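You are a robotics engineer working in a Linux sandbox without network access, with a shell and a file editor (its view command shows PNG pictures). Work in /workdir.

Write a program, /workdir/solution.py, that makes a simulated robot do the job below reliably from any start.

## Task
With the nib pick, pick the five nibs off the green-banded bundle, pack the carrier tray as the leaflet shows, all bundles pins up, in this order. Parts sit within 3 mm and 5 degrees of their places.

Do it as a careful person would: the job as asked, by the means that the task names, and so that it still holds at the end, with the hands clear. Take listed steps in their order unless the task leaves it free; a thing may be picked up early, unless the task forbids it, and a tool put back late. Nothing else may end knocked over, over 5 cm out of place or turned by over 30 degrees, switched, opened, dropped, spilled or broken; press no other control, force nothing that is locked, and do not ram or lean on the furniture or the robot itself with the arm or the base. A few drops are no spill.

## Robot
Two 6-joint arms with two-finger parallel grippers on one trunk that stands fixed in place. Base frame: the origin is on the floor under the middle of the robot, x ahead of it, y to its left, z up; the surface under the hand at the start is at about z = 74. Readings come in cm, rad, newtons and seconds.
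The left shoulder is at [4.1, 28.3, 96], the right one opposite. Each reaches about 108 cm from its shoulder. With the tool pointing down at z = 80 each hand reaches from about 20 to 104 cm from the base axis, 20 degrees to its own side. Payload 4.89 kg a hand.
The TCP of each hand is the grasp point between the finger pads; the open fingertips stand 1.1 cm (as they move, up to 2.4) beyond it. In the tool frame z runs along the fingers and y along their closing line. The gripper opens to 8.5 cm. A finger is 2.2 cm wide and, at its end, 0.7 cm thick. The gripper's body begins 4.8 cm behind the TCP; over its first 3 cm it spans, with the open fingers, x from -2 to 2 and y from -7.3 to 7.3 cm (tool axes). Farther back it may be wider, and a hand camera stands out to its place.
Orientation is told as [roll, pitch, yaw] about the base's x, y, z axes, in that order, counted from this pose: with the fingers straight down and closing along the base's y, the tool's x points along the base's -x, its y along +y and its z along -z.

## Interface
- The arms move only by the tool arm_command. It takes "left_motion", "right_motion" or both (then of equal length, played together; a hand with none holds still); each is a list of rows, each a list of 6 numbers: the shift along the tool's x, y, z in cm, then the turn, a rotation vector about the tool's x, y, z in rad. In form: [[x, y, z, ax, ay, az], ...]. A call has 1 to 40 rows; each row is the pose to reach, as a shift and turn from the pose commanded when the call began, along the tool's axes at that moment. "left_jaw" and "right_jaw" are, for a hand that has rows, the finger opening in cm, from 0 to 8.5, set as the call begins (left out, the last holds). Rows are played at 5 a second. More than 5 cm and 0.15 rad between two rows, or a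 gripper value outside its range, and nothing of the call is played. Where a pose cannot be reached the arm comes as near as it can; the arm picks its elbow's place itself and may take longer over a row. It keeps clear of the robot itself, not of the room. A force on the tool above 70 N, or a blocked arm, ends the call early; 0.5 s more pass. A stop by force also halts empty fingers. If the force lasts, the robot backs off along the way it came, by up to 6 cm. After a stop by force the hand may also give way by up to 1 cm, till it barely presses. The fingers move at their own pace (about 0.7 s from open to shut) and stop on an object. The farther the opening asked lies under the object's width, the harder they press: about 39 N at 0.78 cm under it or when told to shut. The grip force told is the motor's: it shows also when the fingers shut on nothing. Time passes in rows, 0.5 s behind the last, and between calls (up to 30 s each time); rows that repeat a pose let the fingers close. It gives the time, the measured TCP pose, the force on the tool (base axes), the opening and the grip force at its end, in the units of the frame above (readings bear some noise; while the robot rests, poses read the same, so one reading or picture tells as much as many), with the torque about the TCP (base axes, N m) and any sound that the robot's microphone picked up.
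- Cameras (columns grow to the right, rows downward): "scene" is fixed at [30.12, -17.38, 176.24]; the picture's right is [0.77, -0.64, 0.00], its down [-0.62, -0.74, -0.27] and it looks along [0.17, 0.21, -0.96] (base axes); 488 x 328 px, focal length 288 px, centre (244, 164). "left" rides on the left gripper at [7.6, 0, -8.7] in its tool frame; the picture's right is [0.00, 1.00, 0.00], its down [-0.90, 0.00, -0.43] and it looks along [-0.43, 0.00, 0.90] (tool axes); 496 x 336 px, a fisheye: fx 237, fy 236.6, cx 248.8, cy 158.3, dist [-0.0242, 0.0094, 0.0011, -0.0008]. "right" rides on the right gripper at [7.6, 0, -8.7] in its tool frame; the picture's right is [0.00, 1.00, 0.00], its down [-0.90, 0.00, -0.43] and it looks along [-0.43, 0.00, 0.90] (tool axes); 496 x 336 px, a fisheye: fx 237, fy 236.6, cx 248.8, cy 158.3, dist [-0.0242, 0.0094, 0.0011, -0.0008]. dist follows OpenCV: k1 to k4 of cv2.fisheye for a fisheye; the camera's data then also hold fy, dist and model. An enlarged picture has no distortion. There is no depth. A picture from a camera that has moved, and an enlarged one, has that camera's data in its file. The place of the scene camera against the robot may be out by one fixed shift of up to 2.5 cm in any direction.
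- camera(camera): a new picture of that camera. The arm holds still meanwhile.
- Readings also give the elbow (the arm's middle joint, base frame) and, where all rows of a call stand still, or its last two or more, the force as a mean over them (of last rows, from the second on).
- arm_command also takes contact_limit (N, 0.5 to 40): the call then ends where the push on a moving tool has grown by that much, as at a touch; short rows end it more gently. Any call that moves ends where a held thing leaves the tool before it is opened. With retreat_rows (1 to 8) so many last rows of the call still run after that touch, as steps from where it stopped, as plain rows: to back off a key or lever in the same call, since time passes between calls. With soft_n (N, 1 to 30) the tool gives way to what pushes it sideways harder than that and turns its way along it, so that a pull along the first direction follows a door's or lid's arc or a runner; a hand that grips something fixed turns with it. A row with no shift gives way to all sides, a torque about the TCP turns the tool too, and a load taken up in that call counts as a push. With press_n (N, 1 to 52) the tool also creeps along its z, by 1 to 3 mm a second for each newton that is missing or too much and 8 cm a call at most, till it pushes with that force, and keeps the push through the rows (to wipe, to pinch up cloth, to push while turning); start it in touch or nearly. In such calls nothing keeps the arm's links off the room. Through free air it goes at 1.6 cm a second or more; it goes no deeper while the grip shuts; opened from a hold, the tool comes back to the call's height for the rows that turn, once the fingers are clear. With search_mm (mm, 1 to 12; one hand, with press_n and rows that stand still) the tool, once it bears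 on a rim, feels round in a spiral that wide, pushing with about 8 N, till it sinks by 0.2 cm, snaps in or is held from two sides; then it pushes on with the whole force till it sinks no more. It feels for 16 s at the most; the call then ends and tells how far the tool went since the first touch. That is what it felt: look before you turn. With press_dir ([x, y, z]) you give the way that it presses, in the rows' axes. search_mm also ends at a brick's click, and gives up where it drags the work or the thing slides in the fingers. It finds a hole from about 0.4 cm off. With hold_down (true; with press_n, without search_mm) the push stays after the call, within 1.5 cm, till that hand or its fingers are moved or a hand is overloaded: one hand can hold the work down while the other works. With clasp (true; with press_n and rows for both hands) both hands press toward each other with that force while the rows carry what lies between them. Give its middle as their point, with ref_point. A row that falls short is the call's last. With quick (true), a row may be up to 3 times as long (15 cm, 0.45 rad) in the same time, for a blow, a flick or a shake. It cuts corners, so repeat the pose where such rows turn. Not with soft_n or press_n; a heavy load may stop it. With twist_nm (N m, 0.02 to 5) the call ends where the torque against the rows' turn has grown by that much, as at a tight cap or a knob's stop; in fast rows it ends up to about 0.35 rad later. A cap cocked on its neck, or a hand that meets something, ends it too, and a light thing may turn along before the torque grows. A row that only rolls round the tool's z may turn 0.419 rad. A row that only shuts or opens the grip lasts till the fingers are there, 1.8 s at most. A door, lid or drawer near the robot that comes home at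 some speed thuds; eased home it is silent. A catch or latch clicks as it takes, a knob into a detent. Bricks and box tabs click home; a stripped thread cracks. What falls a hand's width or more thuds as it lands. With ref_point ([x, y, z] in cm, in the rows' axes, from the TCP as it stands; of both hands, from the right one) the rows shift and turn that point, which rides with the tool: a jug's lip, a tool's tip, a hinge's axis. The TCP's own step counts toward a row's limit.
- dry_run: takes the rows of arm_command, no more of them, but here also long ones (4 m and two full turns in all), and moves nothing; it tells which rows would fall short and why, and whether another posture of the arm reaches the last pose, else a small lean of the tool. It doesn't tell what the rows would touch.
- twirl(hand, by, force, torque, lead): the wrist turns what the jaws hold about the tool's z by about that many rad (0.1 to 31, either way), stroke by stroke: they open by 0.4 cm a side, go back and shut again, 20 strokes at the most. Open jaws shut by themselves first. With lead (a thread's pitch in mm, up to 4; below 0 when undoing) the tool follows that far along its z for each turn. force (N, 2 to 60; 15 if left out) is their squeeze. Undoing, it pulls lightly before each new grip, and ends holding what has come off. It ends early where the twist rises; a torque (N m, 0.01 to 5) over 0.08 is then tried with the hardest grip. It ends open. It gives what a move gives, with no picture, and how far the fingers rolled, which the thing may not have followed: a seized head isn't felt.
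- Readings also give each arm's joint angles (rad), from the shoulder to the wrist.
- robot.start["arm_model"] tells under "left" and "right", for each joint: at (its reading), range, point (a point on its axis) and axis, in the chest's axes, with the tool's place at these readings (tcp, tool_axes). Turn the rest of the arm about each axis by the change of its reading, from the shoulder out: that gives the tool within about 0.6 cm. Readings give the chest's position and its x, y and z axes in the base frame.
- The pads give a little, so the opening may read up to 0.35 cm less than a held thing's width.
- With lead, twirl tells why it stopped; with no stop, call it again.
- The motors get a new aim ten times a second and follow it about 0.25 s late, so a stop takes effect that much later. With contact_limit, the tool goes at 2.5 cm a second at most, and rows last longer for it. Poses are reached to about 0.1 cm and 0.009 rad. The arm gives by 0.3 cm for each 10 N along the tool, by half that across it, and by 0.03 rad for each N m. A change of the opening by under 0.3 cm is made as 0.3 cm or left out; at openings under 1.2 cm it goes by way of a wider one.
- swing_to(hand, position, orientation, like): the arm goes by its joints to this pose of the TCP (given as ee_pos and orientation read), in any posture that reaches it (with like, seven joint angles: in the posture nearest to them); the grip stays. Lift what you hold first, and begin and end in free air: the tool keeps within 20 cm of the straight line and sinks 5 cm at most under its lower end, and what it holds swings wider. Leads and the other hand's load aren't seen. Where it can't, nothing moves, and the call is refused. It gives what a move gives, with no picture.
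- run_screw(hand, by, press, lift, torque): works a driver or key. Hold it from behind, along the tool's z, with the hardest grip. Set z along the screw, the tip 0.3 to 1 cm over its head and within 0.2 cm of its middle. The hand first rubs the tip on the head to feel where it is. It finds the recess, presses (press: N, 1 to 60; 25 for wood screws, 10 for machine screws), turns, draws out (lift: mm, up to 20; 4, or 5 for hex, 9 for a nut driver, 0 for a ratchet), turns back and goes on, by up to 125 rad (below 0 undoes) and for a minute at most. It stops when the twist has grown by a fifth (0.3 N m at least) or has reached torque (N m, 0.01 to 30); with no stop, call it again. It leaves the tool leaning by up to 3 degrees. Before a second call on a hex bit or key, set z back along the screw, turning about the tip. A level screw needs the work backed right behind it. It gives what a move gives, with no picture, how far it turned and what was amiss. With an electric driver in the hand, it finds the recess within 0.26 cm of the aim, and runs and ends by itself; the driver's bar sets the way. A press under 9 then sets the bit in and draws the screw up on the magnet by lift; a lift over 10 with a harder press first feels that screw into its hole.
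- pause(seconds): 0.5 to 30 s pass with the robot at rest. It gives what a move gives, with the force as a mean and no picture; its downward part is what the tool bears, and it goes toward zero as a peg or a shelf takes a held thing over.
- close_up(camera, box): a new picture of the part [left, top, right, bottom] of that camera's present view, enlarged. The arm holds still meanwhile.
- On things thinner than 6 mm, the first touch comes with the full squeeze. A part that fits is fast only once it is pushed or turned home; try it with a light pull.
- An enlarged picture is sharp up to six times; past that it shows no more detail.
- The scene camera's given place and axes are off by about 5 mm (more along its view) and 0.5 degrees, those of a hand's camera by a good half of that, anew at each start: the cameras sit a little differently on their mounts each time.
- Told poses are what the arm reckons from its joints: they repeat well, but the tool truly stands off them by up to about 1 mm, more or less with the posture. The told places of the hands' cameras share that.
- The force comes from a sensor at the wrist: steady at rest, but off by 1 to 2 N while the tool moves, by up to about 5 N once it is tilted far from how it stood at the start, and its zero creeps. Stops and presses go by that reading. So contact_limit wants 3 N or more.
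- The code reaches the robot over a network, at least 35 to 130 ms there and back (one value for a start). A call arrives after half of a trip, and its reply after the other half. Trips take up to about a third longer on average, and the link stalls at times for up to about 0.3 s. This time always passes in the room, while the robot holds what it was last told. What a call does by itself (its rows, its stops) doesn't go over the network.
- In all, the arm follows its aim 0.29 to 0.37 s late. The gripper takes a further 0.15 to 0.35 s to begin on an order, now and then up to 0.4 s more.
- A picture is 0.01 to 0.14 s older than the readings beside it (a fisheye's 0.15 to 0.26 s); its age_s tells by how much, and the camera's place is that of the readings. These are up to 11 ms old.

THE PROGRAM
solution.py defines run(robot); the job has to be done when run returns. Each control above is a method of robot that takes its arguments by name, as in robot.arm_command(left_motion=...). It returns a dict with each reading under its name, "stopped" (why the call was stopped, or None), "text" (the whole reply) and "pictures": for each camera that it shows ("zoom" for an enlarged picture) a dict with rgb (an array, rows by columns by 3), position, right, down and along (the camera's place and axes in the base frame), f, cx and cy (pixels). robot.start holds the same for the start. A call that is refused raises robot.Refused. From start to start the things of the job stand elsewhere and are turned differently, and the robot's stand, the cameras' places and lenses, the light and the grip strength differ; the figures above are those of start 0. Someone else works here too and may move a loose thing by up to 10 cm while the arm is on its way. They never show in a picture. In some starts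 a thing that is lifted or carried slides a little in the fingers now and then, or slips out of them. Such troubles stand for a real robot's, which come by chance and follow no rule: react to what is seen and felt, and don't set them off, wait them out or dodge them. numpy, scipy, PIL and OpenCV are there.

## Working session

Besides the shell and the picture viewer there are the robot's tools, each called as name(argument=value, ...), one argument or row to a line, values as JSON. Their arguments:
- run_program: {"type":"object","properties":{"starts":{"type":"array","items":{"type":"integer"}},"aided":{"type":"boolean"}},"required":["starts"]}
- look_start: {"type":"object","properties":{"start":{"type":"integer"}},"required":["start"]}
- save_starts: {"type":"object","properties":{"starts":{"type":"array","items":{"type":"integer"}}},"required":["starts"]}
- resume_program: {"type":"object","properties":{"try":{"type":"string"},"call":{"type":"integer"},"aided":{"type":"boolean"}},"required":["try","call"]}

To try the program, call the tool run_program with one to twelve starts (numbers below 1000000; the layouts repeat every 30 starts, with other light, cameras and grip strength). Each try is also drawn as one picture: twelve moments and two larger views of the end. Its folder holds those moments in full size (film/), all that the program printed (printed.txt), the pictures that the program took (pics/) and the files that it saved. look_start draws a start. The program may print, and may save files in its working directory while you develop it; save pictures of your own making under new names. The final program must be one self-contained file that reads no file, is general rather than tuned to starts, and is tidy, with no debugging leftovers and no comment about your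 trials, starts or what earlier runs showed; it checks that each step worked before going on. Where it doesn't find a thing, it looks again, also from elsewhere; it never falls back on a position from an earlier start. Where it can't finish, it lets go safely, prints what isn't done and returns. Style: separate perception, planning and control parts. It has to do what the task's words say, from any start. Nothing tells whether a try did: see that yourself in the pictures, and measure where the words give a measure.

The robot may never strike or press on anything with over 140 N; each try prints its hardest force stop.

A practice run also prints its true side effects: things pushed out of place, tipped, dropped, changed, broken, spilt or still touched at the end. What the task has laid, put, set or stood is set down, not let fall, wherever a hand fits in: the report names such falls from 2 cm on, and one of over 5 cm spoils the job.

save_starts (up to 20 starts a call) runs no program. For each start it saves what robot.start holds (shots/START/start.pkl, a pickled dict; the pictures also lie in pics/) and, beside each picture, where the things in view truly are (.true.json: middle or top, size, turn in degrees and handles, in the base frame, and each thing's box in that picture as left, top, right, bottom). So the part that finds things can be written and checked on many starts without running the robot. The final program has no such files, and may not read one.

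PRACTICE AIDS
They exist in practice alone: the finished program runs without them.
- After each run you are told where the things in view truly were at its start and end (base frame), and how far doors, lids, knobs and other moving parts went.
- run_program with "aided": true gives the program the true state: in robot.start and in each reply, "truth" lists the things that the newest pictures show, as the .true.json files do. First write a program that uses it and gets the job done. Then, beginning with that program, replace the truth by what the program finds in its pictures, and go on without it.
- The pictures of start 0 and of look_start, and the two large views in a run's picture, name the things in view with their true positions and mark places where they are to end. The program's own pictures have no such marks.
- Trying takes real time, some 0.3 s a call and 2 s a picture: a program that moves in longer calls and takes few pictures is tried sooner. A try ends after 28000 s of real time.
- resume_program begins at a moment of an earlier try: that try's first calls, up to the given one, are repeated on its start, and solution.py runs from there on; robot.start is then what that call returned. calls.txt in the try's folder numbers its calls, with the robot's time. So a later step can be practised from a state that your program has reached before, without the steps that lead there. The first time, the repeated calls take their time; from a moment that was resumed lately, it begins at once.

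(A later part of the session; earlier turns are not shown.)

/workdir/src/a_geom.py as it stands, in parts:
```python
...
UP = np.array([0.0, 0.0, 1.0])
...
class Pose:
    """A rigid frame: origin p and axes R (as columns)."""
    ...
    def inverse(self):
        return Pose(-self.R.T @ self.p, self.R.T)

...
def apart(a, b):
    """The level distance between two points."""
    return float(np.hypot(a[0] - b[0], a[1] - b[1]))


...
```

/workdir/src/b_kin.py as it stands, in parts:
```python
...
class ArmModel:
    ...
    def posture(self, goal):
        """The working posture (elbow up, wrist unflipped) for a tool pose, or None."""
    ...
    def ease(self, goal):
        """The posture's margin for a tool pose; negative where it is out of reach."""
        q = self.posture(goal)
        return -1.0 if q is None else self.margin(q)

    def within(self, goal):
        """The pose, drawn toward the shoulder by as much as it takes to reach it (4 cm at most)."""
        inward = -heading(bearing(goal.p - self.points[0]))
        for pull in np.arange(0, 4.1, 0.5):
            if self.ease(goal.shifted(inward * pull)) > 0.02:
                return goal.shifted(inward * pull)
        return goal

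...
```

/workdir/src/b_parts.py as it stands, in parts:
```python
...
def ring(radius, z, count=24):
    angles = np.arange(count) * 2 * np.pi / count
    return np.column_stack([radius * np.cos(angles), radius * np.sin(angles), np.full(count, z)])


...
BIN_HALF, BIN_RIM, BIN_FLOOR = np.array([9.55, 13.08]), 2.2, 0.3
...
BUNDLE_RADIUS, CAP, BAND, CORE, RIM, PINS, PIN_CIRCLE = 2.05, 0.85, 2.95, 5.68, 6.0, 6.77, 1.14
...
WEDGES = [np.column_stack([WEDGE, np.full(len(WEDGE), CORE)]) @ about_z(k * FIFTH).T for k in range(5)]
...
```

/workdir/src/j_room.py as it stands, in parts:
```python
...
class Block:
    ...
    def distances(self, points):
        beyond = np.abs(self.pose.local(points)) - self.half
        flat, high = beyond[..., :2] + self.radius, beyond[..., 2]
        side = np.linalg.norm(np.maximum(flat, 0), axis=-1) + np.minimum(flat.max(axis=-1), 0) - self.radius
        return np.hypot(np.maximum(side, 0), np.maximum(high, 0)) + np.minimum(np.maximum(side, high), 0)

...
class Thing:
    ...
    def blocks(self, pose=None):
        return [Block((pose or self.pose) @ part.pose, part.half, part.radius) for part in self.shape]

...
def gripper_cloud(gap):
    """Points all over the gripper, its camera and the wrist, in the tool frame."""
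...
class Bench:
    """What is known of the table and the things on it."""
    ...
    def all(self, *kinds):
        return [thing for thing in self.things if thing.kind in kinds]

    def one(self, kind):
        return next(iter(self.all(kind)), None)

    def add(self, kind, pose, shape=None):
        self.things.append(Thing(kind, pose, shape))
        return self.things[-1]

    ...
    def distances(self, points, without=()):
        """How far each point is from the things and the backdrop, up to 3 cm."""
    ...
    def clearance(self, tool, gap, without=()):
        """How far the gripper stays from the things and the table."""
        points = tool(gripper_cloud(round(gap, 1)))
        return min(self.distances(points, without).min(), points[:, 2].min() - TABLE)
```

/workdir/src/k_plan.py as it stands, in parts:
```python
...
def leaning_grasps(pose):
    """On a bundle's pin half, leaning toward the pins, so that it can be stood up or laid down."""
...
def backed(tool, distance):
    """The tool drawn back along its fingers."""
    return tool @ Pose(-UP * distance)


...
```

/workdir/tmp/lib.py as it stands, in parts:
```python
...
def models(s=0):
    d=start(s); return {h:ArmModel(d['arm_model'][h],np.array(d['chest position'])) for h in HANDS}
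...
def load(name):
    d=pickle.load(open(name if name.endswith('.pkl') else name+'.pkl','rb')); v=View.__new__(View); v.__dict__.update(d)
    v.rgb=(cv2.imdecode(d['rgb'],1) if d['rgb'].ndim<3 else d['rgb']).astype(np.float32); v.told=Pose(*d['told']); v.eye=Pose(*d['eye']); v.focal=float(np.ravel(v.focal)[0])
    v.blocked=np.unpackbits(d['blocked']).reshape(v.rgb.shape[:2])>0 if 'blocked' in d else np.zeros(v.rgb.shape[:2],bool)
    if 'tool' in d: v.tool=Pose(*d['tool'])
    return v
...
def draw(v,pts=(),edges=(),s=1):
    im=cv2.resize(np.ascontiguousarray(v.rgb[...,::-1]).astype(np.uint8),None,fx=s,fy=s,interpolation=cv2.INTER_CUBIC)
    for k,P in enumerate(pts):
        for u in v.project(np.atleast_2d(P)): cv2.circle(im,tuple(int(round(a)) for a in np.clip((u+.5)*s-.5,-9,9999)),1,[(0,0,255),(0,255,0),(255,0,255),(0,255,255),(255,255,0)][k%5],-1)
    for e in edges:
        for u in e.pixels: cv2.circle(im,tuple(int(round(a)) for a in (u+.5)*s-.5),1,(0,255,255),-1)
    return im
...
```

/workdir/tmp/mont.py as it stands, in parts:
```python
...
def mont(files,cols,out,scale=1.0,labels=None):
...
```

```bash
cd /workdir && cat tmp/lib.py tmp/mont.py && sed -n 100,146p runs/014_start0/printed.txt | cut -c1-200 && sed -n 194,232p runs/014_start0/printed.txt | cut -c1-200
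```

```text
import glob,pickle,sys
sys.path.insert(0,'/workdir/tmp')
for _f in sorted(glob.glob('/workdir/src/[a-y]_*.py')): exec(compile(open(_f).read(),_f,'exec'))
np.set_printoptions(precision=3,suppress=True,linewidth=170)
def start(s): return pickle.load(open(f'/workdir/shots/{s}/start.pkl','rb'))
def models(s=0):
    d=start(s); return {h:ArmModel(d['arm_model'][h],np.array(d['chest position'])) for h in HANDS}
import builtins
DEBUG=True
def log(*a): print(*a)
def load(name):
    d=pickle.load(open(name if name.endswith('.pkl') else name+'.pkl','rb')); v=View.__new__(View); v.__dict__.update(d)
    v.rgb=(cv2.imdecode(d['rgb'],1) if d['rgb'].ndim<3 else d['rgb']).astype(np.float32); v.told=Pose(*d['told']); v.eye=Pose(*d['eye']); v.focal=float(np.ravel(v.focal)[0])
    v.blocked=np.unpackbits(d['blocked']).reshape(v.rgb.shape[:2])>0 if 'blocked' in d else np.zeros(v.rgb.shape[:2],bool)
    if 'tool' in d: v.tool=Pose(*d['tool'])
    return v
def rectify(v,o,ex,ey,rx,ry,s,grid=1.0,gain=1.0):
    """plane picture with grid; x right, y down"""
    xs=np.arange(rx[0],rx[1],1/s); ys=np.arange(ry[0],ry[1],1/s)
    X,Y=np.meshgrid(xs,ys); P=np.asarray(o,float)+X[...,None]*np.asarray(ex,float)+Y[...,None]*np.asarray(ey,float)
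    uv=v.project(P); im=v.sample(uv); im[~v.shows(uv,border=0)]//=3
    im=np.ascontiguousarray((255*np.clip(im/255,0,1)**(1/gain))[...,::-1]).astype(np.uint8)
    if grid:
        ov=im.copy()
        for g in np.arange(np.ceil(rx[0]/grid)*grid,rx[1],grid):
            c=int(round((g-rx[0])*s)); ov[:,c:c+1]=(0,255,0); cv2.putText(im,f'{g:g}',(c+1,10),0,.35,(0,255,255),1)
        for g in np.arange(np.ceil(ry[0]/grid)*grid,ry[1],grid):
            c=int(round((g-ry[0])*s)); ov[c:c+1]=(0,255,0); cv2.putText(im,f'{g:g}',(1,c-1),0,.35,(0,255,255),1)
        m=(ov!=im).any(2)&(ov==(0,255,0)).all(2); im[m]=(im[m]*.65+ov[m]*.35).astype(np.uint8)
    return im
from mont import mont
CAL0={'left':np.array([.1386,-.1768,-.2161,.0057,-.0104,-.0022]),'right':np.array([.0398,-.0779,-.5435,-.0007,-.0057,-.0026])}
def oldv(n,h): return View(pickle.load(open(n+'.pkl','rb')),CAL0[h])
def draw(v,pts=(),edges=(),s=1):
    im=cv2.resize(np.ascontiguousarray(v.rgb[...,::-1]).astype(np.uint8),None,fx=s,fy=s,interpolation=cv2.INTER_CUBIC)
    for k,P in enumerate(pts):
        for u in v.project(np.atleast_2d(P)): cv2.circle(im,tuple(int(round(a)) for a in np.clip((u+.5)*s-.5,-9,9999)),1,[(0,0,255),(0,255,0),(255,0,255),(0,255,255),(255,255,0)][k%5],-1)
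    for e in edges:
        for u in e.pixels: cv2.circle(im,tuple(int(round(a)) for a in (u+.5)*s-.5),1,(0,255,255),-1)
    return im
S12=[2,4,5,6,15,19,20,29]
def truth(d):
    T={}
    for t in pickle.load(open(d+'truth.pkl','rb')): T.setdefault(t['name'],[]).append(t)
    return T
def bgr(rgb): return np.ascontiguousarray(np.clip(rgb,0,255)[...,::-1]).astype(np.uint8)
def loadc(s,n):
    v=load(f'runs/012_start{s}/'+n); v.eye=v.told.nudged(pickle.load(open('tmp/cal12.pkl','rb'))[s,n.split('_')[0]]); return v
import sys,cv2,numpy as np
def mont(files,cols,out,scale=1.0,labels=None):
    ims=[cv2.imread(f) if isinstance(f,str) else f for f in files]
    ims=[cv2.resize(i,None,fx=scale,fy=scale,interpolation=cv2.INTER_CUBIC if scale>1 else cv2.INTER_AREA) for i in ims]
    h=max(i.shape[0] for i in ims);w=max(i.shape[1] for i in ims)
    rows=(len(ims)+cols-1)//cols
    M=np.zeros((rows*h,cols*w,3),np.uint8)
    for k,i in enumerate(ims):
        M[k//cols*h:k//cols*h+i.shape[0],k%cols*w:k%cols*w+i.shape[1]]=i
        if labels: cv2.putText(M,str(labels[k]),(k%cols*w+3,k//cols*h+14),0,0.5,(0,255,255),1)
    cv2.imwrite(out,M)
if __name__=='__main__':
    fs=sys.argv[4:]
    mont(fs,int(sys.argv[2]),sys.argv[1],float(sys.argv[3]),[f[-28:] for f in fs])
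[390s c225 v57]    reply left stopped in row 7 (left hand): CONTACT [ 0.64  -0.01  -0.703] [-0.4 -2.5  0.5] 4.03 []
[390s c225 v57] set down green bundle [55.816 10.13  74.   ] 0.15
[396s c228 v57] STEP fit divider 1
[396s c228 v57] take divider [66.925 24.092 76.1  ] [66.925 24.092 78.893] [ 0.  0. -1.] 1.8
[401s c230 v58] refit divider 1.0
[401s c230 v58]   seen divider [66.94 24.09 76.33] change [ 0.02 -0.    0.23] [ 0.  0. -0.] vs truth [0.04 0.09 0.03] yaw 89.9/-90.0 tilt 0.0/0
[408s c233 v58] gap 0.3
[417s c237 v59] refit_held divider 1.0
[417s c237 v59]   seen divider [72.54 -3.27 81.97] change [-0.02 -0.02 -0.  ] [0.1 0.1 0. ] vs truth [-0.06  0.03 -0.03] yaw -139.6/40.0 tilt 0.1/0
[417s c238 v60] refit tray 0.75
[417s c238 v60]   seen tray [70.95 -1.43 74.1 ] change [ 0.08 -0.02  0.  ] [ 0.   0.  -0.2] vs truth [ 0.05 -0.03 -2.1 ] yaw 40.3/40.0 tilt 0.0/0
[421s c240 v60]    reply left stopped in row 7 (left hand): CONTACT [ 0.016 -0.01  -3.005] [ 0.  -0.6  0. ] 0.3 []
[421s c240 v60] lowered divider 3.5 [ 0.  -0.6  0. ]
Could not yet fit divider 1: the divider does not go into its place.
[423s c241 v60]   at persist:1844 > pack_divider:2056 > seat:1934
[433s c244 v60]    reply left stopped in row 15 (left hand): CONTACT [-0.053  0.041 -0.791] [-1.  -0.1  1.6] 0.3 []
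[433s c244 v60] set down divider [ 62.14  -12.255  75.9  ] -0.01
[438s c247 v60] take divider [70.349 24.189 76.1  ] [70.349 24.189 78.893] [ 0.  0. -1.] 1.8
[443s c249 v61] refit divider 1.0
[443s c249 v61]   seen divider [70.34 24.07 76.34] change [-0.01 -0.12  0.24] [0. 0. 0.] vs truth [0.04 0.07 0.04] yaw 90.0/-90.0 tilt 0.0/0
[450s c252 v61] gap 0.3
[459s c256 v62] refit_held divider 1.0
[459s c256 v62]   seen divider [72.52 -3.34 81.98] change [-0.03  0.03  0.02] [ 0.1  0.1 -0. ] vs truth [-0.08  0.06  0.08] yaw -139.9/40.0 tilt 0.2/0
[459s c257 v63] refit tray 0.82
[459s c257 v63]   seen tray [70.94 -1.38 74.1 ] change [-0.01  0.05  0.  ] [0. 0. 0.] vs truth [ 0.04  0.02 -2.1 ] yaw 40.3/40.0 tilt 0.0/0
[463s c259 v63]    reply left stopped in row 7 (left hand): CONTACT [-0.037 -0.032 -2.954] [ 0.2 -1.1 -0.4] 0.3 []
[463s c259 v63] lowered divider 3.45 [ 0.2 -1.1 -0.4]
Could not yet fit divider 1: the divider does not go into its place.
[465s c260 v63]   at persist:1844 > pack_divider:2056 > seat:1934
[480s c264 v63]    reply left stopped in row 14 (left hand): CONTACT [-0.011  0.047 -0.84 ] [ 0.5 -0.6  1.7] 0.3 []
[480s c264 v63] set down divider [63.557 10.191 75.9  ] 0.04
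[485s c267 v63] take divider [63.573 10.146 75.9  ] [63.573 10.146 78.693] [ 0.  0. -1.] 1.8
[494s c270 v64] refit divider 1.0
[494s c270 v64]   seen divider [63.45 10.14 75.95] change [-0.13 -0.    0.05] [0. 0. 0.] vs truth [-0.05  0.04  0.05] yaw 30.0/-150.0 tilt 0.0/0
[501s c273 v64] gap 0.3
[506s c276 v65] refit_held divider 1.0
[506s c276 v65]   seen divider [72.47 -3.3  82.01] change [-0.04 -0.04 -0.03] [-0.  -0.1 -0.1] vs truth [-0.03  0.    0.01] yaw 40.2/-140.0 tilt 0.2/0
[506s c277 v66] refit tray 0.76
[506s c277 v66]   seen tray [71.05 -1.4  74.1 ] change [ 0.12 -0.02  0.  ] [0. 0. 0.] vs truth [ 0.05 -0.   -2.1 ] yaw 40.4/40.0 tilt 0.0/0
[513s c280 v66]    reply left stopped in row 10 (left hand): CONTACT [ 0.022  0.025 -0.739] [ 0.6 -1.   0.6] 0.3 []
[513s c280 v66] lowered divider -0.06 [ 0.6 -1.   0.6]
[521s c285 v67] refit tray 0.92
[521s c285 v67]   seen tray [71.   -1.37 74.1 ] change [-0.05  0.03  0.  ] [0. 0. 0.] vs truth [ 0.    0.03 -2.1 ] yaw 40.4/40.0 tilt 0.0/0
[521s c286 v68] refit divider 1.0
[521s c286 v68]   seen divider [72.84 -3.12 76.09] change [ 0.22  0.16 -0.3 ] [ 0.   0.  -0.1] vs truth [ 0.14  0.18 -0.21] yaw 40.3/-140.0 tilt 0.0/0
[521s c286 v68] misfit divider 0.26781975669146524
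[521s c286 v68] STEP fit divider 2
[625s c343 v83] STEP put the green bundle in the middle
[625s c343 v83] take green bundle [55.78  10.141 76.95 ] [55.78  10.141 80.53 ] [ 0.  0. -1.] 5.6
[628s c345 v84]   seen green bundle [55.86 10.16 77.39] change [0.08 0.02 0.  ] [  -0.    -0.  -179.6] vs truth [ 0.06  0.06 -0.01] yaw 0.5/0.0 tilt 0.0/0
[635s c348 v84] gap 4.07
[640s c351 v85] refit_held green bundle 0.33
Could not yet put the green bundle in the middle: the green bundle does not show where it should be in the left hand.
[640s c351 v85]   at persist:1844 > pack_green:2068 > pack_bundle:2063 > seat:1928 > hover:1954 > confirm_load:1800
[653s c355 v85]    reply left stopped in row 8 (left hand): CONTACT [-0.012 -0.061 -0.82 ] [ 0.2 -0.7  1. ] 4.07 []
[653s c355 v85] set down green bundle [60.483  7.699 74.   ] 0.02
[658s c358 v85] take green bundle [60.481  7.702 76.95 ] [60.481  7.702 80.53 ] [ 0.  0. -1.] 5.6
[666s c361 v86]   seen green bundle [60.47  7.67 77.39] change [-0.02 -0.03  0.  ] [  -0.    -0.  -144.2] vs truth [-0.03  0.07 -0.01] yaw 36.4/-179.0 tilt 0.0/0
[673s c364 v86] gap 4.07
[678s c367 v87] refit_held green bundle 0.37
Could not yet put the green bundle in the middle: the green bundle does not show where it should be in the left hand.
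[678s c367 v87]   at persist:1844 > pack_green:2068 > pack_bundle:2063 > seat:1928 > hover:1954 > confirm_load:1800
[691s c371 v87]    reply left stopped in row 9 (left hand): CONTACT [-0.031 -0.    -0.79 ] [ 0.  -0.6  0.1] 4.07 []
[691s c371 v87] set down green bundle [ 60.501 -10.4    74.   ] -0.01
[696s c374 v87] take green bundle [ 60.494 -10.413  76.95 ] [ 60.494 -10.413  80.53 ] [ 0.  0. -1.] 5.6
[710s c378 v88]   seen green bundle [ 60.39 -10.43  77.39] change [-0.1  -0.02  0.  ] [  0.    0.  144.6] vs truth [-0.01  0.07 -0.01] yaw 1.1/1.0 tilt 0.0/0
[717s c381 v88] gap 4.07
[722s c384 v89] refit_held green bundle 0.37
Could not yet put the green bundle in the middle: the green bundle does not show where it should be in the right hand.
[722s c384 v89]   at persist:1844 > pack_green:2068 > pack_bundle:2063 > seat:1928 > hover:1954 > confirm_load:1800
[734s c388 v89]    reply right stopped in row 10 (right hand): CONTACT [ 0.009  0.011 -0.82 ] [-0.4  0.5  1.5] 4.07 []
[734s c388 v89] set down green bundle [ 62.025 -11.863  74.   ] 0.02
[740s c391 v89] take green bundle [ 62.036 -11.866  76.95 ] [ 62.036 -11.866  80.53 ] [ 0.  0. -1.] 5.6
[747s c394 v90]   seen green bundle [ 61.99 -11.86  77.39] change [-0.05  0.01  0.  ] [  -0.    -0.  -144.9] vs truth [-0.11  0.04 -0.01] yaw 6.4/151.0 tilt 0.0/0
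[754s c397 v90] gap 4.07
[758s c400 v91] refit_held green bundle 0.45
[758s c400 v91]   seen green bundle [69.18 -1.1  87.99] change [-2.67  0.29  2.1 ] [ 2.  14.   2.4] vs truth [-2.02  0.2   1.99] yaw 4.6/146.0 tilt 14.0/0
[758s c401 v92] refit tray 0.99
[758s c401 v92]   seen tray [70.94 -1.38 74.1 ] change [-0.09 -0.06  0.  ] [0.  0.  0.1] vs truth [-0.06  0.02 -2.1 ] yaw 40.5/40.0 tilt 0.0/0
[761s c403 v93] refit_held green bundle 0.61
[761s c403 v93]   seen green bundle [73.04 -1.62 84.7 ] change [ 2.88 -0.36 -1.3 ] [ -1.8 -12.   -2.3] vs truth [-0.26  0.18  0.1 ] yaw -0.0/143.0 tilt 12.2/14
[761s c404 v94] refit tray 0.99
[761s c404 v94]   seen tray [70.93 -1.35 74.1 ] change [-0.01  0.03  0.  ] [ 0.  0. -0.] vs truth [-0.07  0.05 -2.1 ] yaw 40.4/40.0 tilt 0.0/0
[763s c406 v95] refit_held green bundle 0.39
Could not yet put the green bundle in the middle: the green bundle does not show where it should be in the right hand.
[763s c406 v95]   at persist:1844 > pack_green:2068 > pack_bundle:2063 > seat:1928 > hover:1954 > confirm_load:1800
```

```bash
cd /workdir && cat > tmp/t7.py <<'E'
from lib import *
ims=[];lab=[]
for s,n in [(0,85),(0,87),(0,91),(1,79),(1,84),(4,72),(9,113),(9,89)]:
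    v=load(f'runs/014_start{s}/v{n:03d}')
    if v.held is None: print('none',s,n); continue
    held=Pose(*v.held); pose=v.tool@held
    im=draw(v,[pose(np.vstack(WEDGES)),pose(ring(2.0,0)),pose(ring(2.0,RIM))])
    im[v.blocked]=im[v.blocked]*0.7+np.array([0,0,60])
    ims.append(im);lab.append(f'{s} {n}')
mont(ims,4,'tmp/a.png',0.9,lab)
E
python3 tmp/t7.py
```

```text
(no output)
```

View /workdir/tmp/a.png

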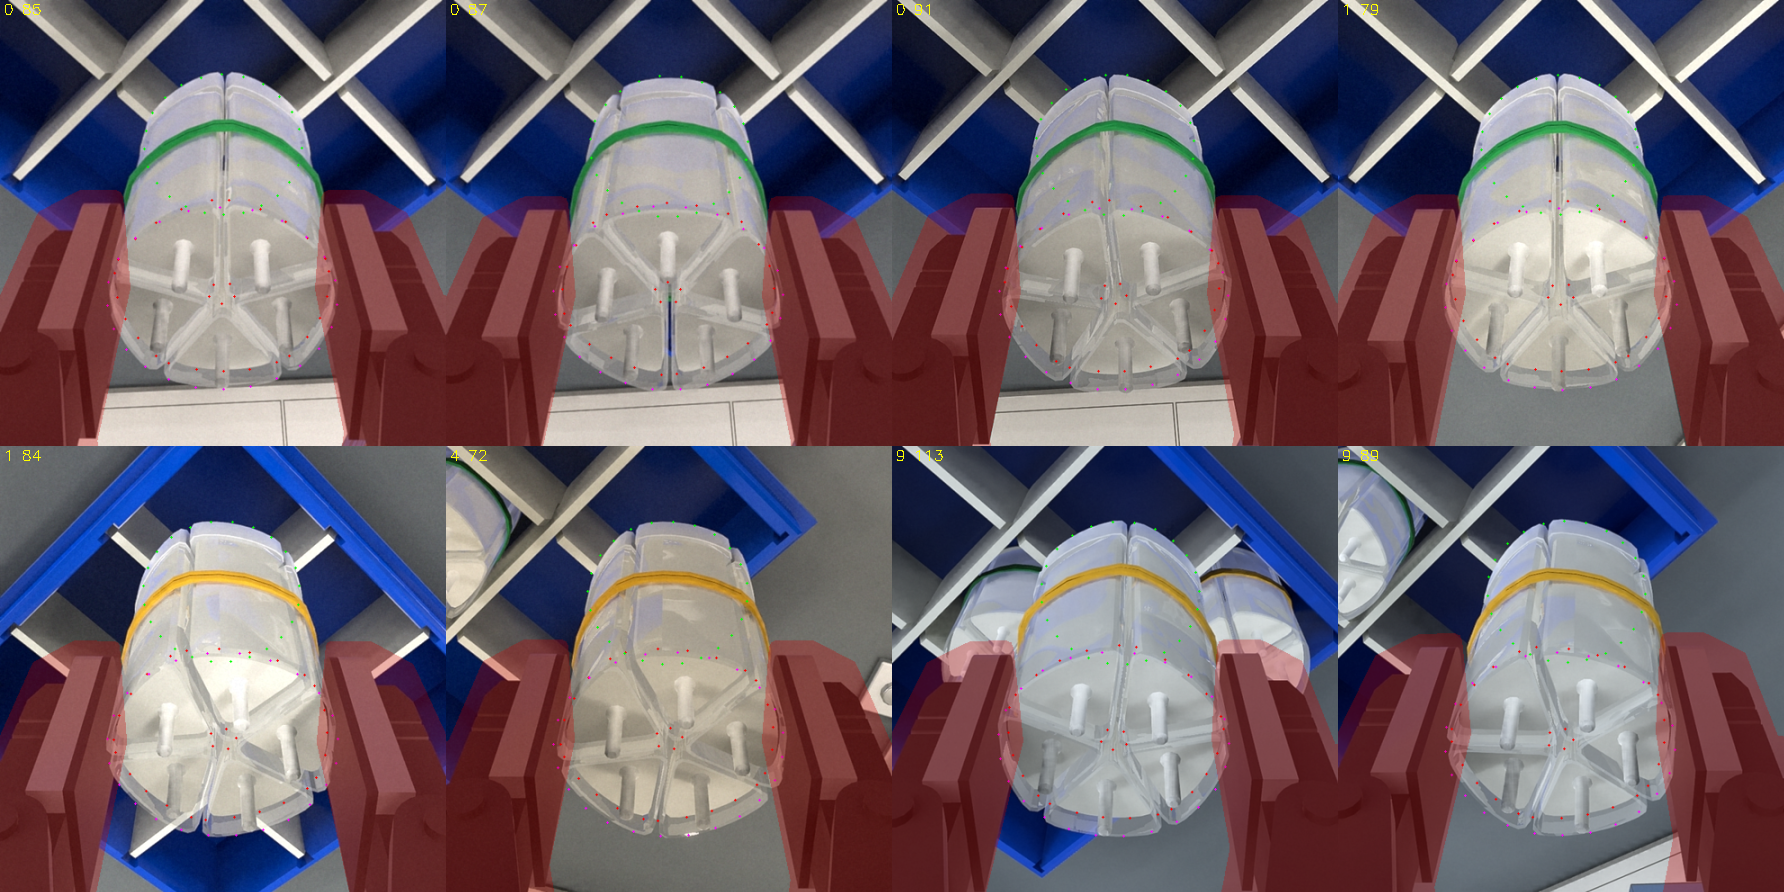

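```bash
cd /workdir && cat src/b_kin.py && cat >> tmp/lib.py <<'E'
def bench_of(v):
    b=Bench()
    for kind,p,R,lost,seat,held in v.things:
        if kind=='rack': continue
        t=b.add(kind,Pose(p,R))
        if seat: t.seat=b.one('tray').pose.inverse()@t.pose
    b.front=min(t.pose.p[0] for t in b.all('bin'))-BIN_HALF[0]-1
    return b
E
cat > tmp/t8.py <<'E'
from lib import *
for s,n,h,at in [(4,103,'left',(48.6,34)),(1,129,'right',(65.9,-24.6))]:
    v=load(f'runs/014_start{s}/v{n:03d}'); b=bench_of(v); arm=models(s)[h]
    t=min(b.all('bundle'),key=lambda t:apart(t.middle,at)); print(t.middle,t.pose.R[:,2],[(x.pose.p,np.degrees(x.pose.yaw)) for x in b.all('bin')])
    for cost,tool in leaning_grasps(t.pose):
        print(round(cost,2),tool.R[:,2],tool.R[:,0],round(arm.ease(tool),2),round(arm.ease(backed(tool,2.5)),2),round(arm.ease(arm.within(backed(tool,6))),2),[round(b.clearance(backed(tool,d),4.9,[t]),2) for d in (0,1,2.5,6)], arm.posture(tool))
E
python3 tmp/t8.py
```

```text
# -------------------------------------------------------------- kinematics

class ArmModel:
    """Forward and inverse kinematics of one arm, from the model that the robot tells."""

    USED = [0, 1, 3, 4, 5, 6]

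    def __init__(self, model, chest):
        pick = lambda key: np.array(model[key], float)[self.USED]
        self.home, self.limits = pick("at"), pick("range")
        self.points, self.axes = pick("point") + chest, pick("axis")
        self.tool = Pose(np.array(model["tcp"]) + chest,
                         Rotation.from_matrix(np.array(model["tool_axes"]).T).as_matrix())

    def chain(self, q):
        """The tool's pose, and the points and axes of the joints."""
        R, t = np.eye(3), np.zeros(3)
        points, axes = [], []
        for point, axis, step in zip(self.points, self.axes, turn(self.axes * (q - self.home)[:, None])):
            points.append(R @ point + t)
            axes.append(R @ axis)
            t = t + R @ (point - step @ point)
            R = R @ step
        return Pose(t, R) @ self.tool, np.array(points), np.array(axes)

    def solve(self, goal, seed, rounds=25):
        """Joint angles near `seed` that reach `goal`, or None."""
        q = np.array(seed, float)
        for _ in range(rounds):
            tool, points, axes = self.chain(q)
            miss = np.r_[(goal.p - tool.p) / 30, turn_vector(goal.R @ tool.R.T)]
            if np.abs(miss).max() < 1e-3:
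                return q
            J = np.vstack([np.cross(axes, tool.p - points).T / 30, axes.T])
            step = np.linalg.solve(J.T @ J + 1e-4 * np.eye(6), J.T @ miss)
            q += step / max(1.0, np.abs(step).max() / 0.5)
            q[2] = max(q[2], 0.05)
        return None

    def margin(self, q):
        """How far, in rad, a posture stays from joint limits, a straight elbow and a flat wrist."""
        return min((q - self.limits[:, 0]).min(), (self.limits[:, 1] - q).min(),
                   q[2] - 0.22, q[4] - 0.25, np.pi - 0.25 - q[4])

    def posture(self, goal):
        """The working posture (elbow up, wrist unflipped) for a tool pose, or None."""
        wrist = goal.p - 24.2 * goal.R[:, 2] - self.points[0]
        reach = np.hypot(wrist[0], wrist[1])
        if reach > 96:
            return None
        seed = np.array([0.0, 0.4, 1.5, 1.9, np.pi / 2, 0.0])
        plain = self.chain(seed)[0]
        seed[0] = wrap(bearing(wrist) - bearing(plain.p - self.points[0])) * self.axes[0, 2]
        plain, _, axes = self.chain(seed)
        roll = Rotation.from_matrix(plain.R.T @ goal.R).as_quat()
        seed[5] = wrap(2 * np.arctan2(roll[2], roll[3])) * np.sign(axes[5] @ plain.R[:, 2])
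        q = self.solve(goal, seed)
        if q is not None:
            q[5] = wrap(q[5])
        return q

    def ease(self, goal):
        """The posture's margin for a tool pose; negative where it is out of reach."""
        q = self.posture(goal)
        return -1.0 if q is None else self.margin(q)

    def within(self, goal):
        """The pose, drawn toward the shoulder by as much as it takes to reach it (4 cm at most)."""
        inward = -heading(bearing(goal.p - self.points[0]))
        for pull in np.arange(0, 4.1, 0.5):
            if self.ease(goal.shifted(inward * pull)) > 0.02:
                return goal.shifted(inward * pull)
        return goal

    def stretch(self):
        """How far from the shoulder's axis the tool can work pointing straight down."""
        ahead = lambda r: Pose([self.points[0, 0] + r, self.points[0, 1], TABLE + 15], tool_axes(0))
        return max(r for r in np.arange(70, 110, 0.5) if self.ease(ahead(r)) > 0.12)

    def slack(self, points):
        """By how much points lie within that reach."""
        return self.stretch - np.linalg.norm((np.asarray(points) - self.points[0])[..., :2], axis=-1)
[48.642 33.919 76.3  ] [-0.004  1.     0.   ] [(array([ 53.2, -19.8,  74. ]), np.float64(0.0)), (array([52.8, 39.8, 74. ]), np.float64(6.000000000000001))]
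-0.18 [ 0.003 -0.707 -0.707] [ 0.003 -0.707  0.707] 0.55 0.57 0.61 [np.float64(-0.17), np.float64(0.4), np.float64(1.03), np.float64(3.0)] [-0.55   0.42   2.314  2.256  0.922  0.862]
0.18 [ 0.003 -0.707 -0.707] [-0.003  0.707 -0.707] 0.55 0.57 0.61 [np.float64(-0.17), np.float64(0.4), np.float64(1.03), np.float64(3.0)] [-0.55   0.42   2.314  2.256  0.921 -2.28 ]
0.17 [ 0.003 -0.707 -0.707] [ 0.003 -0.707  0.707] 0.54 0.56 0.6 [np.float64(-0.17), np.float64(0.33), np.float64(1.0), np.float64(3.0)] [-0.536  0.42   2.32   2.271  0.915  0.878]
0.53 [ 0.003 -0.707 -0.707] [-0.003  0.707 -0.707] 0.54 0.56 0.6 [np.float64(-0.17), np.float64(0.33), np.float64(1.0), np.float64(3.0)] [-0.535  0.42   2.32   2.271  0.915 -2.264]
0.13 [ 0.003 -0.602 -0.799] [ 0.004 -0.799  0.602] 0.52 0.54 0.57 [np.float64(-0.14), np.float64(0.42), np.float64(1.16), np.float64(3.0)] [-0.497  0.377  2.341  2.376  1.012  0.98 ]
0.43 [ 0.003 -0.602 -0.799] [-0.004  0.799 -0.602] 0.52 0.54 0.57 [np.float64(-0.14), np.float64(0.42), np.float64(1.16), np.float64(3.0)] [-0.496  0.377  2.341  2.376  1.012 -2.162]
0.48 [ 0.003 -0.602 -0.799] [ 0.004 -0.799  0.602] 0.52 0.53 0.57 [np.float64(-0.18), np.float64(0.35), np.float64(1.09), np.float64(3.0)] [-0.482  0.378  2.345  2.39   1.007  0.996]
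0.78 [ 0.003 -0.602 -0.799] [-0.004  0.799 -0.602] 0.52 0.54 0.57 [np.float64(-0.18), np.float64(0.35), np.float64(1.09), np.float64(3.0)] [-0.481  0.378  2.345  2.39   1.007 -2.145]
0.08 [ 0.004 -0.799 -0.602] [ 0.003 -0.602  0.799] 0.58 0.61 0.65 [np.float64(-0.12), np.float64(0.38), np.float64(0.85), np.float64(2.69)] [-0.594  0.473  2.278  2.115  0.845  0.732]
0.48 [ 0.004 -0.799 -0.602] [-0.003  0.602 -0.799] 0.58 0.6 0.55 [np.float64(-0.12), np.float64(0.38), np.float64(0.74), np.float64(2.32)] [-0.594  0.473  2.278  2.115  0.845 -2.409]
0.43 [ 0.004 -0.799 -0.602] [ 0.003 -0.602  0.799] 0.58 0.6 0.64 [np.float64(-0.12), np.float64(0.31), np.float64(0.81), np.float64(2.66)] [-0.581  0.472  2.285  2.131  0.837  0.747]
0.83 [ 0.004 -0.799 -0.602] [-0.003  0.602 -0.799] 0.58 0.6 0.57 [np.float64(-0.12), np.float64(0.31), np.float64(0.81), np.float64(2.32)] [-0.58   0.472  2.285  2.131  0.837 -2.394]
0.44 [ 0.002 -0.485 -0.875] [ 0.004 -0.875  0.485] 0.5 0.52 0.55 [np.float64(-0.12), np.float64(0.43), np.float64(1.24), np.float64(3.0)] [-0.435  0.345  2.358  2.476  1.114  1.088]
0.68 [ 0.002 -0.485 -0.875] [-0.004  0.875 -0.485] 0.5 0.52 0.55 [np.float64(-0.12), np.float64(0.43), np.float64(1.24), np.float64(3.0)] [-0.434  0.345  2.358  2.476  1.114 -2.054]
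0.79 [ 0.002 -0.485 -0.875] [ 0.004 -0.875  0.485] 0.5 0.52 0.55 [np.float64(-0.16), np.float64(0.36), np.float64(1.19), np.float64(3.0)] [-0.419  0.346  2.361  2.487  1.111  1.105]
1.03 [ 0.002 -0.485 -0.875] [-0.004  0.875 -0.485] 0.5 0.52 0.55 [np.float64(-0.16), np.float64(0.36), np.float64(1.19), np.float64(3.0)] [-0.419  0.346  2.361  2.487  1.111 -2.037]
[ 65.888 -24.586  76.3  ] [-0.019  1.     0.   ] [(array([62.4, 28.6, 74. ]), np.float64(0.0)), (array([ 61.2, -29. ,  74. ]), np.float64(0.0))]
-0.18 [ 0.013 -0.707 -0.707] [ 0.013 -0.707  0.707] 0.59 0.6 0.61 [np.float64(-0.17), np.float64(0.3), np.float64(0.95), np.float64(3.0)] [ 0.348  0.818  1.54   2.045  2.304 -1.121]
0.18 [ 0.013 -0.707 -0.707] [-0.013  0.707 -0.707] 0.59 0.6 0.61 [np.float64(-0.17), np.float64(0.3), np.float64(0.95), np.float64(3.0)] [0.348 0.818 1.54  2.045 2.304 2.021]
0.17 [ 0.013 -0.707 -0.707] [ 0.013 -0.707  0.707] 0.58 0.59 0.6 [np.float64(-0.17), np.float64(0.28), np.float64(0.94), np.float64(3.0)] [ 0.338  0.813  1.553  2.062  2.307 -1.133]
0.53 [ 0.013 -0.707 -0.707] [-0.013  0.707 -0.707] 0.58 0.59 0.6 [np.float64(-0.17), np.float64(0.28), np.float64(0.94), np.float64(3.0)] [0.338 0.813 1.553 2.062 2.307 2.008]
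0.13 [ 0.011 -0.602 -0.799] [ 0.015 -0.798  0.602] 0.71 0.71 0.72 [np.float64(-0.18), np.float64(0.3), np.float64(1.02), np.float64(3.0)] [ 0.312  0.772  1.591  2.148  2.185 -1.209]
0.43 [ 0.011 -0.602 -0.799] [-0.015  0.798 -0.602] 0.71 0.71 0.72 [np.float64(-0.18), np.float64(0.3), np.float64(1.02), np.float64(3.0)] [0.312 0.772 1.591 2.148 2.185 1.932]
0.48 [ 0.011 -0.602 -0.799] [ 0.015 -0.798  0.602] 0.7 0.71 0.72 [np.float64(-0.18), np.float64(0.29), np.float64(1.01), np.float64(3.0)] [ 0.302  0.767  1.603  2.162  2.187 -1.221]
0.78 [ 0.011 -0.602 -0.799] [-0.015  0.798 -0.602] 0.7 0.71 0.72 [np.float64(-0.18), np.float64(0.29), np.float64(1.01), np.float64(3.0)] [0.302 0.767 1.603 2.162 2.187 1.92 ]
0.08 [ 0.015 -0.798 -0.602] [ 0.011 -0.602  0.799] 0.48 0.49 0.5 [np.float64(-0.12), np.float64(0.29), np.float64(0.75), np.float64(2.54)] [ 0.378  0.868  1.482  1.914  2.415 -1.013]
0.48 [ 0.015 -0.798 -0.602] [-0.011  0.602 -0.799] 0.48 0.49 0.5 [np.float64(-0.12), np.float64(0.29), np.float64(0.75), np.float64(2.54)] [0.378 0.868 1.482 1.914 2.415 2.129]
0.43 [ 0.015 -0.798 -0.602] [ 0.011 -0.602  0.799] 0.47 0.48 0.5 [np.float64(-0.12), np.float64(0.28), np.float64(0.75), np.float64(2.53)] [ 0.369  0.863  1.497  1.933  2.419 -1.026]
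0.83 [ 0.015 -0.798 -0.602] [-0.011  0.602 -0.799] 0.47 0.48 0.5 [np.float64(-0.12), np.float64(0.28), np.float64(0.75), np.float64(2.53)] [0.369 0.863 1.497 1.933 2.419 2.116]
0.44 [ 0.009 -0.485 -0.875] [ 0.016 -0.874  0.485] 0.83 0.83 0.84 [np.float64(-0.16), np.float64(0.3), np.float64(1.12), np.float64(3.0)] [ 0.271  0.73   1.638  2.23   2.06  -1.284]
0.68 [ 0.009 -0.485 -0.875] [-0.016  0.874 -0.485] 0.83 0.83 0.84 [np.float64(-0.16), np.float64(0.3), np.float64(1.12), np.float64(3.0)] [0.271 0.73  1.638 2.23  2.06  1.857]
0.79 [ 0.009 -0.485 -0.875] [ 0.016 -0.874  0.485] 0.83 0.83 0.84 [np.float64(-0.16), np.float64(0.29), np.float64(1.11), np.float64(3.0)] [ 0.261  0.725  1.648  2.242  2.061 -1.296]
1.03 [ 0.009 -0.485 -0.875] [-0.016  0.874 -0.485] 0.83 0.83 0.84 [np.float64(-0.16), np.float64(0.29), np.float64(1.11), np.float64(3.0)] [0.261 0.725 1.649 2.242 2.061 1.846]
```

```bash
cd /workdir && cat > tmp/t8.py <<'E'
from lib import *
for s,n,h,at in [(4,103,'left',(48.6,34)),(1,129,'right',(65.9,-24.6))]:
    v=load(f'runs/014_start{s}/v{n:03d}'); b=bench_of(v); arm=models(s)[h]
    t=min(b.all('bundle'),key=lambda t:apart(t.middle,at))
    cost,tool=next(leaning_grasps(t.pose)); P=tool(gripper_cloud(4.9))
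    for o in b.things:
        d=np.min([k.distances(P) for k in o.blocks()],axis=0)
        if d.min()<1: print(o.kind,o.pose.p,o is t,d.min(),P[d.argmin()])
    print([ (x['name'],x['centre'],x.get('size')) for x in v.truth])
E
python3 tmp/t8.py
```

```text
bin [52.8 39.8 74. ] False -0.16775312431575584 [44.937 35.039 75.331]
bundle [48.655 30.969 76.3  ] True 0.3500449346850698 [46.183 35.999 76.285]
bundle [56.459 38.296 76.3  ] False 0.39784409541131005 [54.173 38.191 77.31 ]
[('nib pick', [48.0, 3.9, 75.7], [12.7, 1.0, 1.0]), ('green-banded bundle', [69.0, 8.8, 77.8], [4.0, 4.1, 6.8]), ('carrier tray', [69.0, 8.7, 76.2], [16.8, 16.8, 4.4]), ('slotted divider', [71.2, 7.5, 76.3], [15.2, 0.3, 3.8]), ('slotted divider', [66.8, 9.8, 76.3], [15.2, 0.3, 3.8]), ('slotted divider', [70.2, 10.9, 76.3], [15.2, 0.3, 3.8]), ('slotted divider', [67.8, 6.5, 76.3], [15.2, 0.3, 3.8]), ('picked tube bundle', [71.2, 12.9, 77.8], [4.0, 4.1, 6.8]), ('picked tube bundle', [66.6, 15.2, 77.8], [4.0, 4.1, 6.8]), ('picked tube bundle', [48.6, 34.3, 76.3], [4.0, 4.1, 6.8]), ('picked tube bundle', [56.3, 34.9, 76.3], [4.0, 4.1, 6.8]), ('picked tube bundle', [49.4, -14.4, 77.7], [4.0, 4.1, 6.8]), ('picked tube bundle', [57.2, -14.3, 76.3], [4.0, 4.1, 6.8]), ('picked tube bundle', [49.4, -24.7, 76.3], [4.0, 4.1, 6.8]), ('picked tube bundle', [57.3, -24.7, 77.7], [4.0, 4.1, 6.8]), ('dust hood', [76.5, -24.2, 77.2], [16.7, 16.7, 6.5])]
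bin [ 61.2 -29.   74. ] False -0.16943268471750628 [ 69.566 -23.38   75.331]
bundle [ 65.943 -27.535  76.3  ] True 0.35004493468507647 [ 63.399 -22.541  76.285]
[('nib pick', [58.0, -6.1, 75.7], [12.7, 1.0, 1.0]), ('green-banded bundle', [78.6, 2.3, 77.8], [4.0, 4.1, 6.8]), ('carrier tray', [78.9, 2.0, 76.2], [16.8, 16.8, 4.4]), ('slotted divider', [81.3, 1.6, 76.3], [15.2, 0.3, 3.8]), ('slotted divider', [76.4, 2.4, 76.3], [15.2, 0.3, 3.8]), ('slotted divider', [79.3, 4.5, 76.3], [15.2, 0.3, 3.8]), ('slotted divider', [78.4, -0.5, 76.3], [15.2, 0.3, 3.8]), ('picked tube bundle', [79.6, 7.0, 77.8], [4.0, 4.1, 6.8]), ('picked tube bundle', [74.8, 7.6, 77.8], [4.0, 4.1, 6.8]), ('picked tube bundle', [84.6, 6.3, 77.8], [4.0, 4.1, 6.8]), ('picked tube bundle', [73.8, 2.8, 77.8], [4.0, 4.1, 6.8]), ('picked tube bundle', [78.1, -2.9, 77.8], [4.0, 4.1, 6.8]), ('picked tube bundle', [65.8, -24.1, 76.3], [4.0, 4.1, 6.8]), ('picked tube bundle', [73.0, -2.3, 77.8], [4.0, 4.1, 6.8]), ('picked tube bundle', [83.0, -3.6, 77.8], [4.0, 4.1, 6.8]), ('dust hood', [85.6, -31.8, 77.2], [16.7, 16.7, 6.5])]
```

```bash
cd /workdir && cat > tmp/t9.py <<'E'
from lib import *
import glob
def lobed(radius,z,count=60):
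    pts=ring(1.0,0,count); a=np.arctan2(pts[:,1],pts[:,0])
    return pts*(radius-0.07*np.cos(5*a))[:,None]+UP*z
ims=[];lab=[]
for s,n in [(0,85),(0,87),(1,84),(4,67),(9,89),(9,113)]:
    v=load(f'runs/014_start{s}/v{n:03d}')
    held=Pose(*v.held); pose=v.tool@held
    im=draw(v,[pose(lobed(2.07,BAND)),pose(lobed(2.02,0)),pose(lobed(2.02,RIM))],s=1.5)
    ims.append(im[60:700,100:644]);lab.append(f'{s} {n}')
mont(ims,3,'tmp/a.png',1,lab)
E
python3 tmp/t9.py
```

```text
(no output)
```

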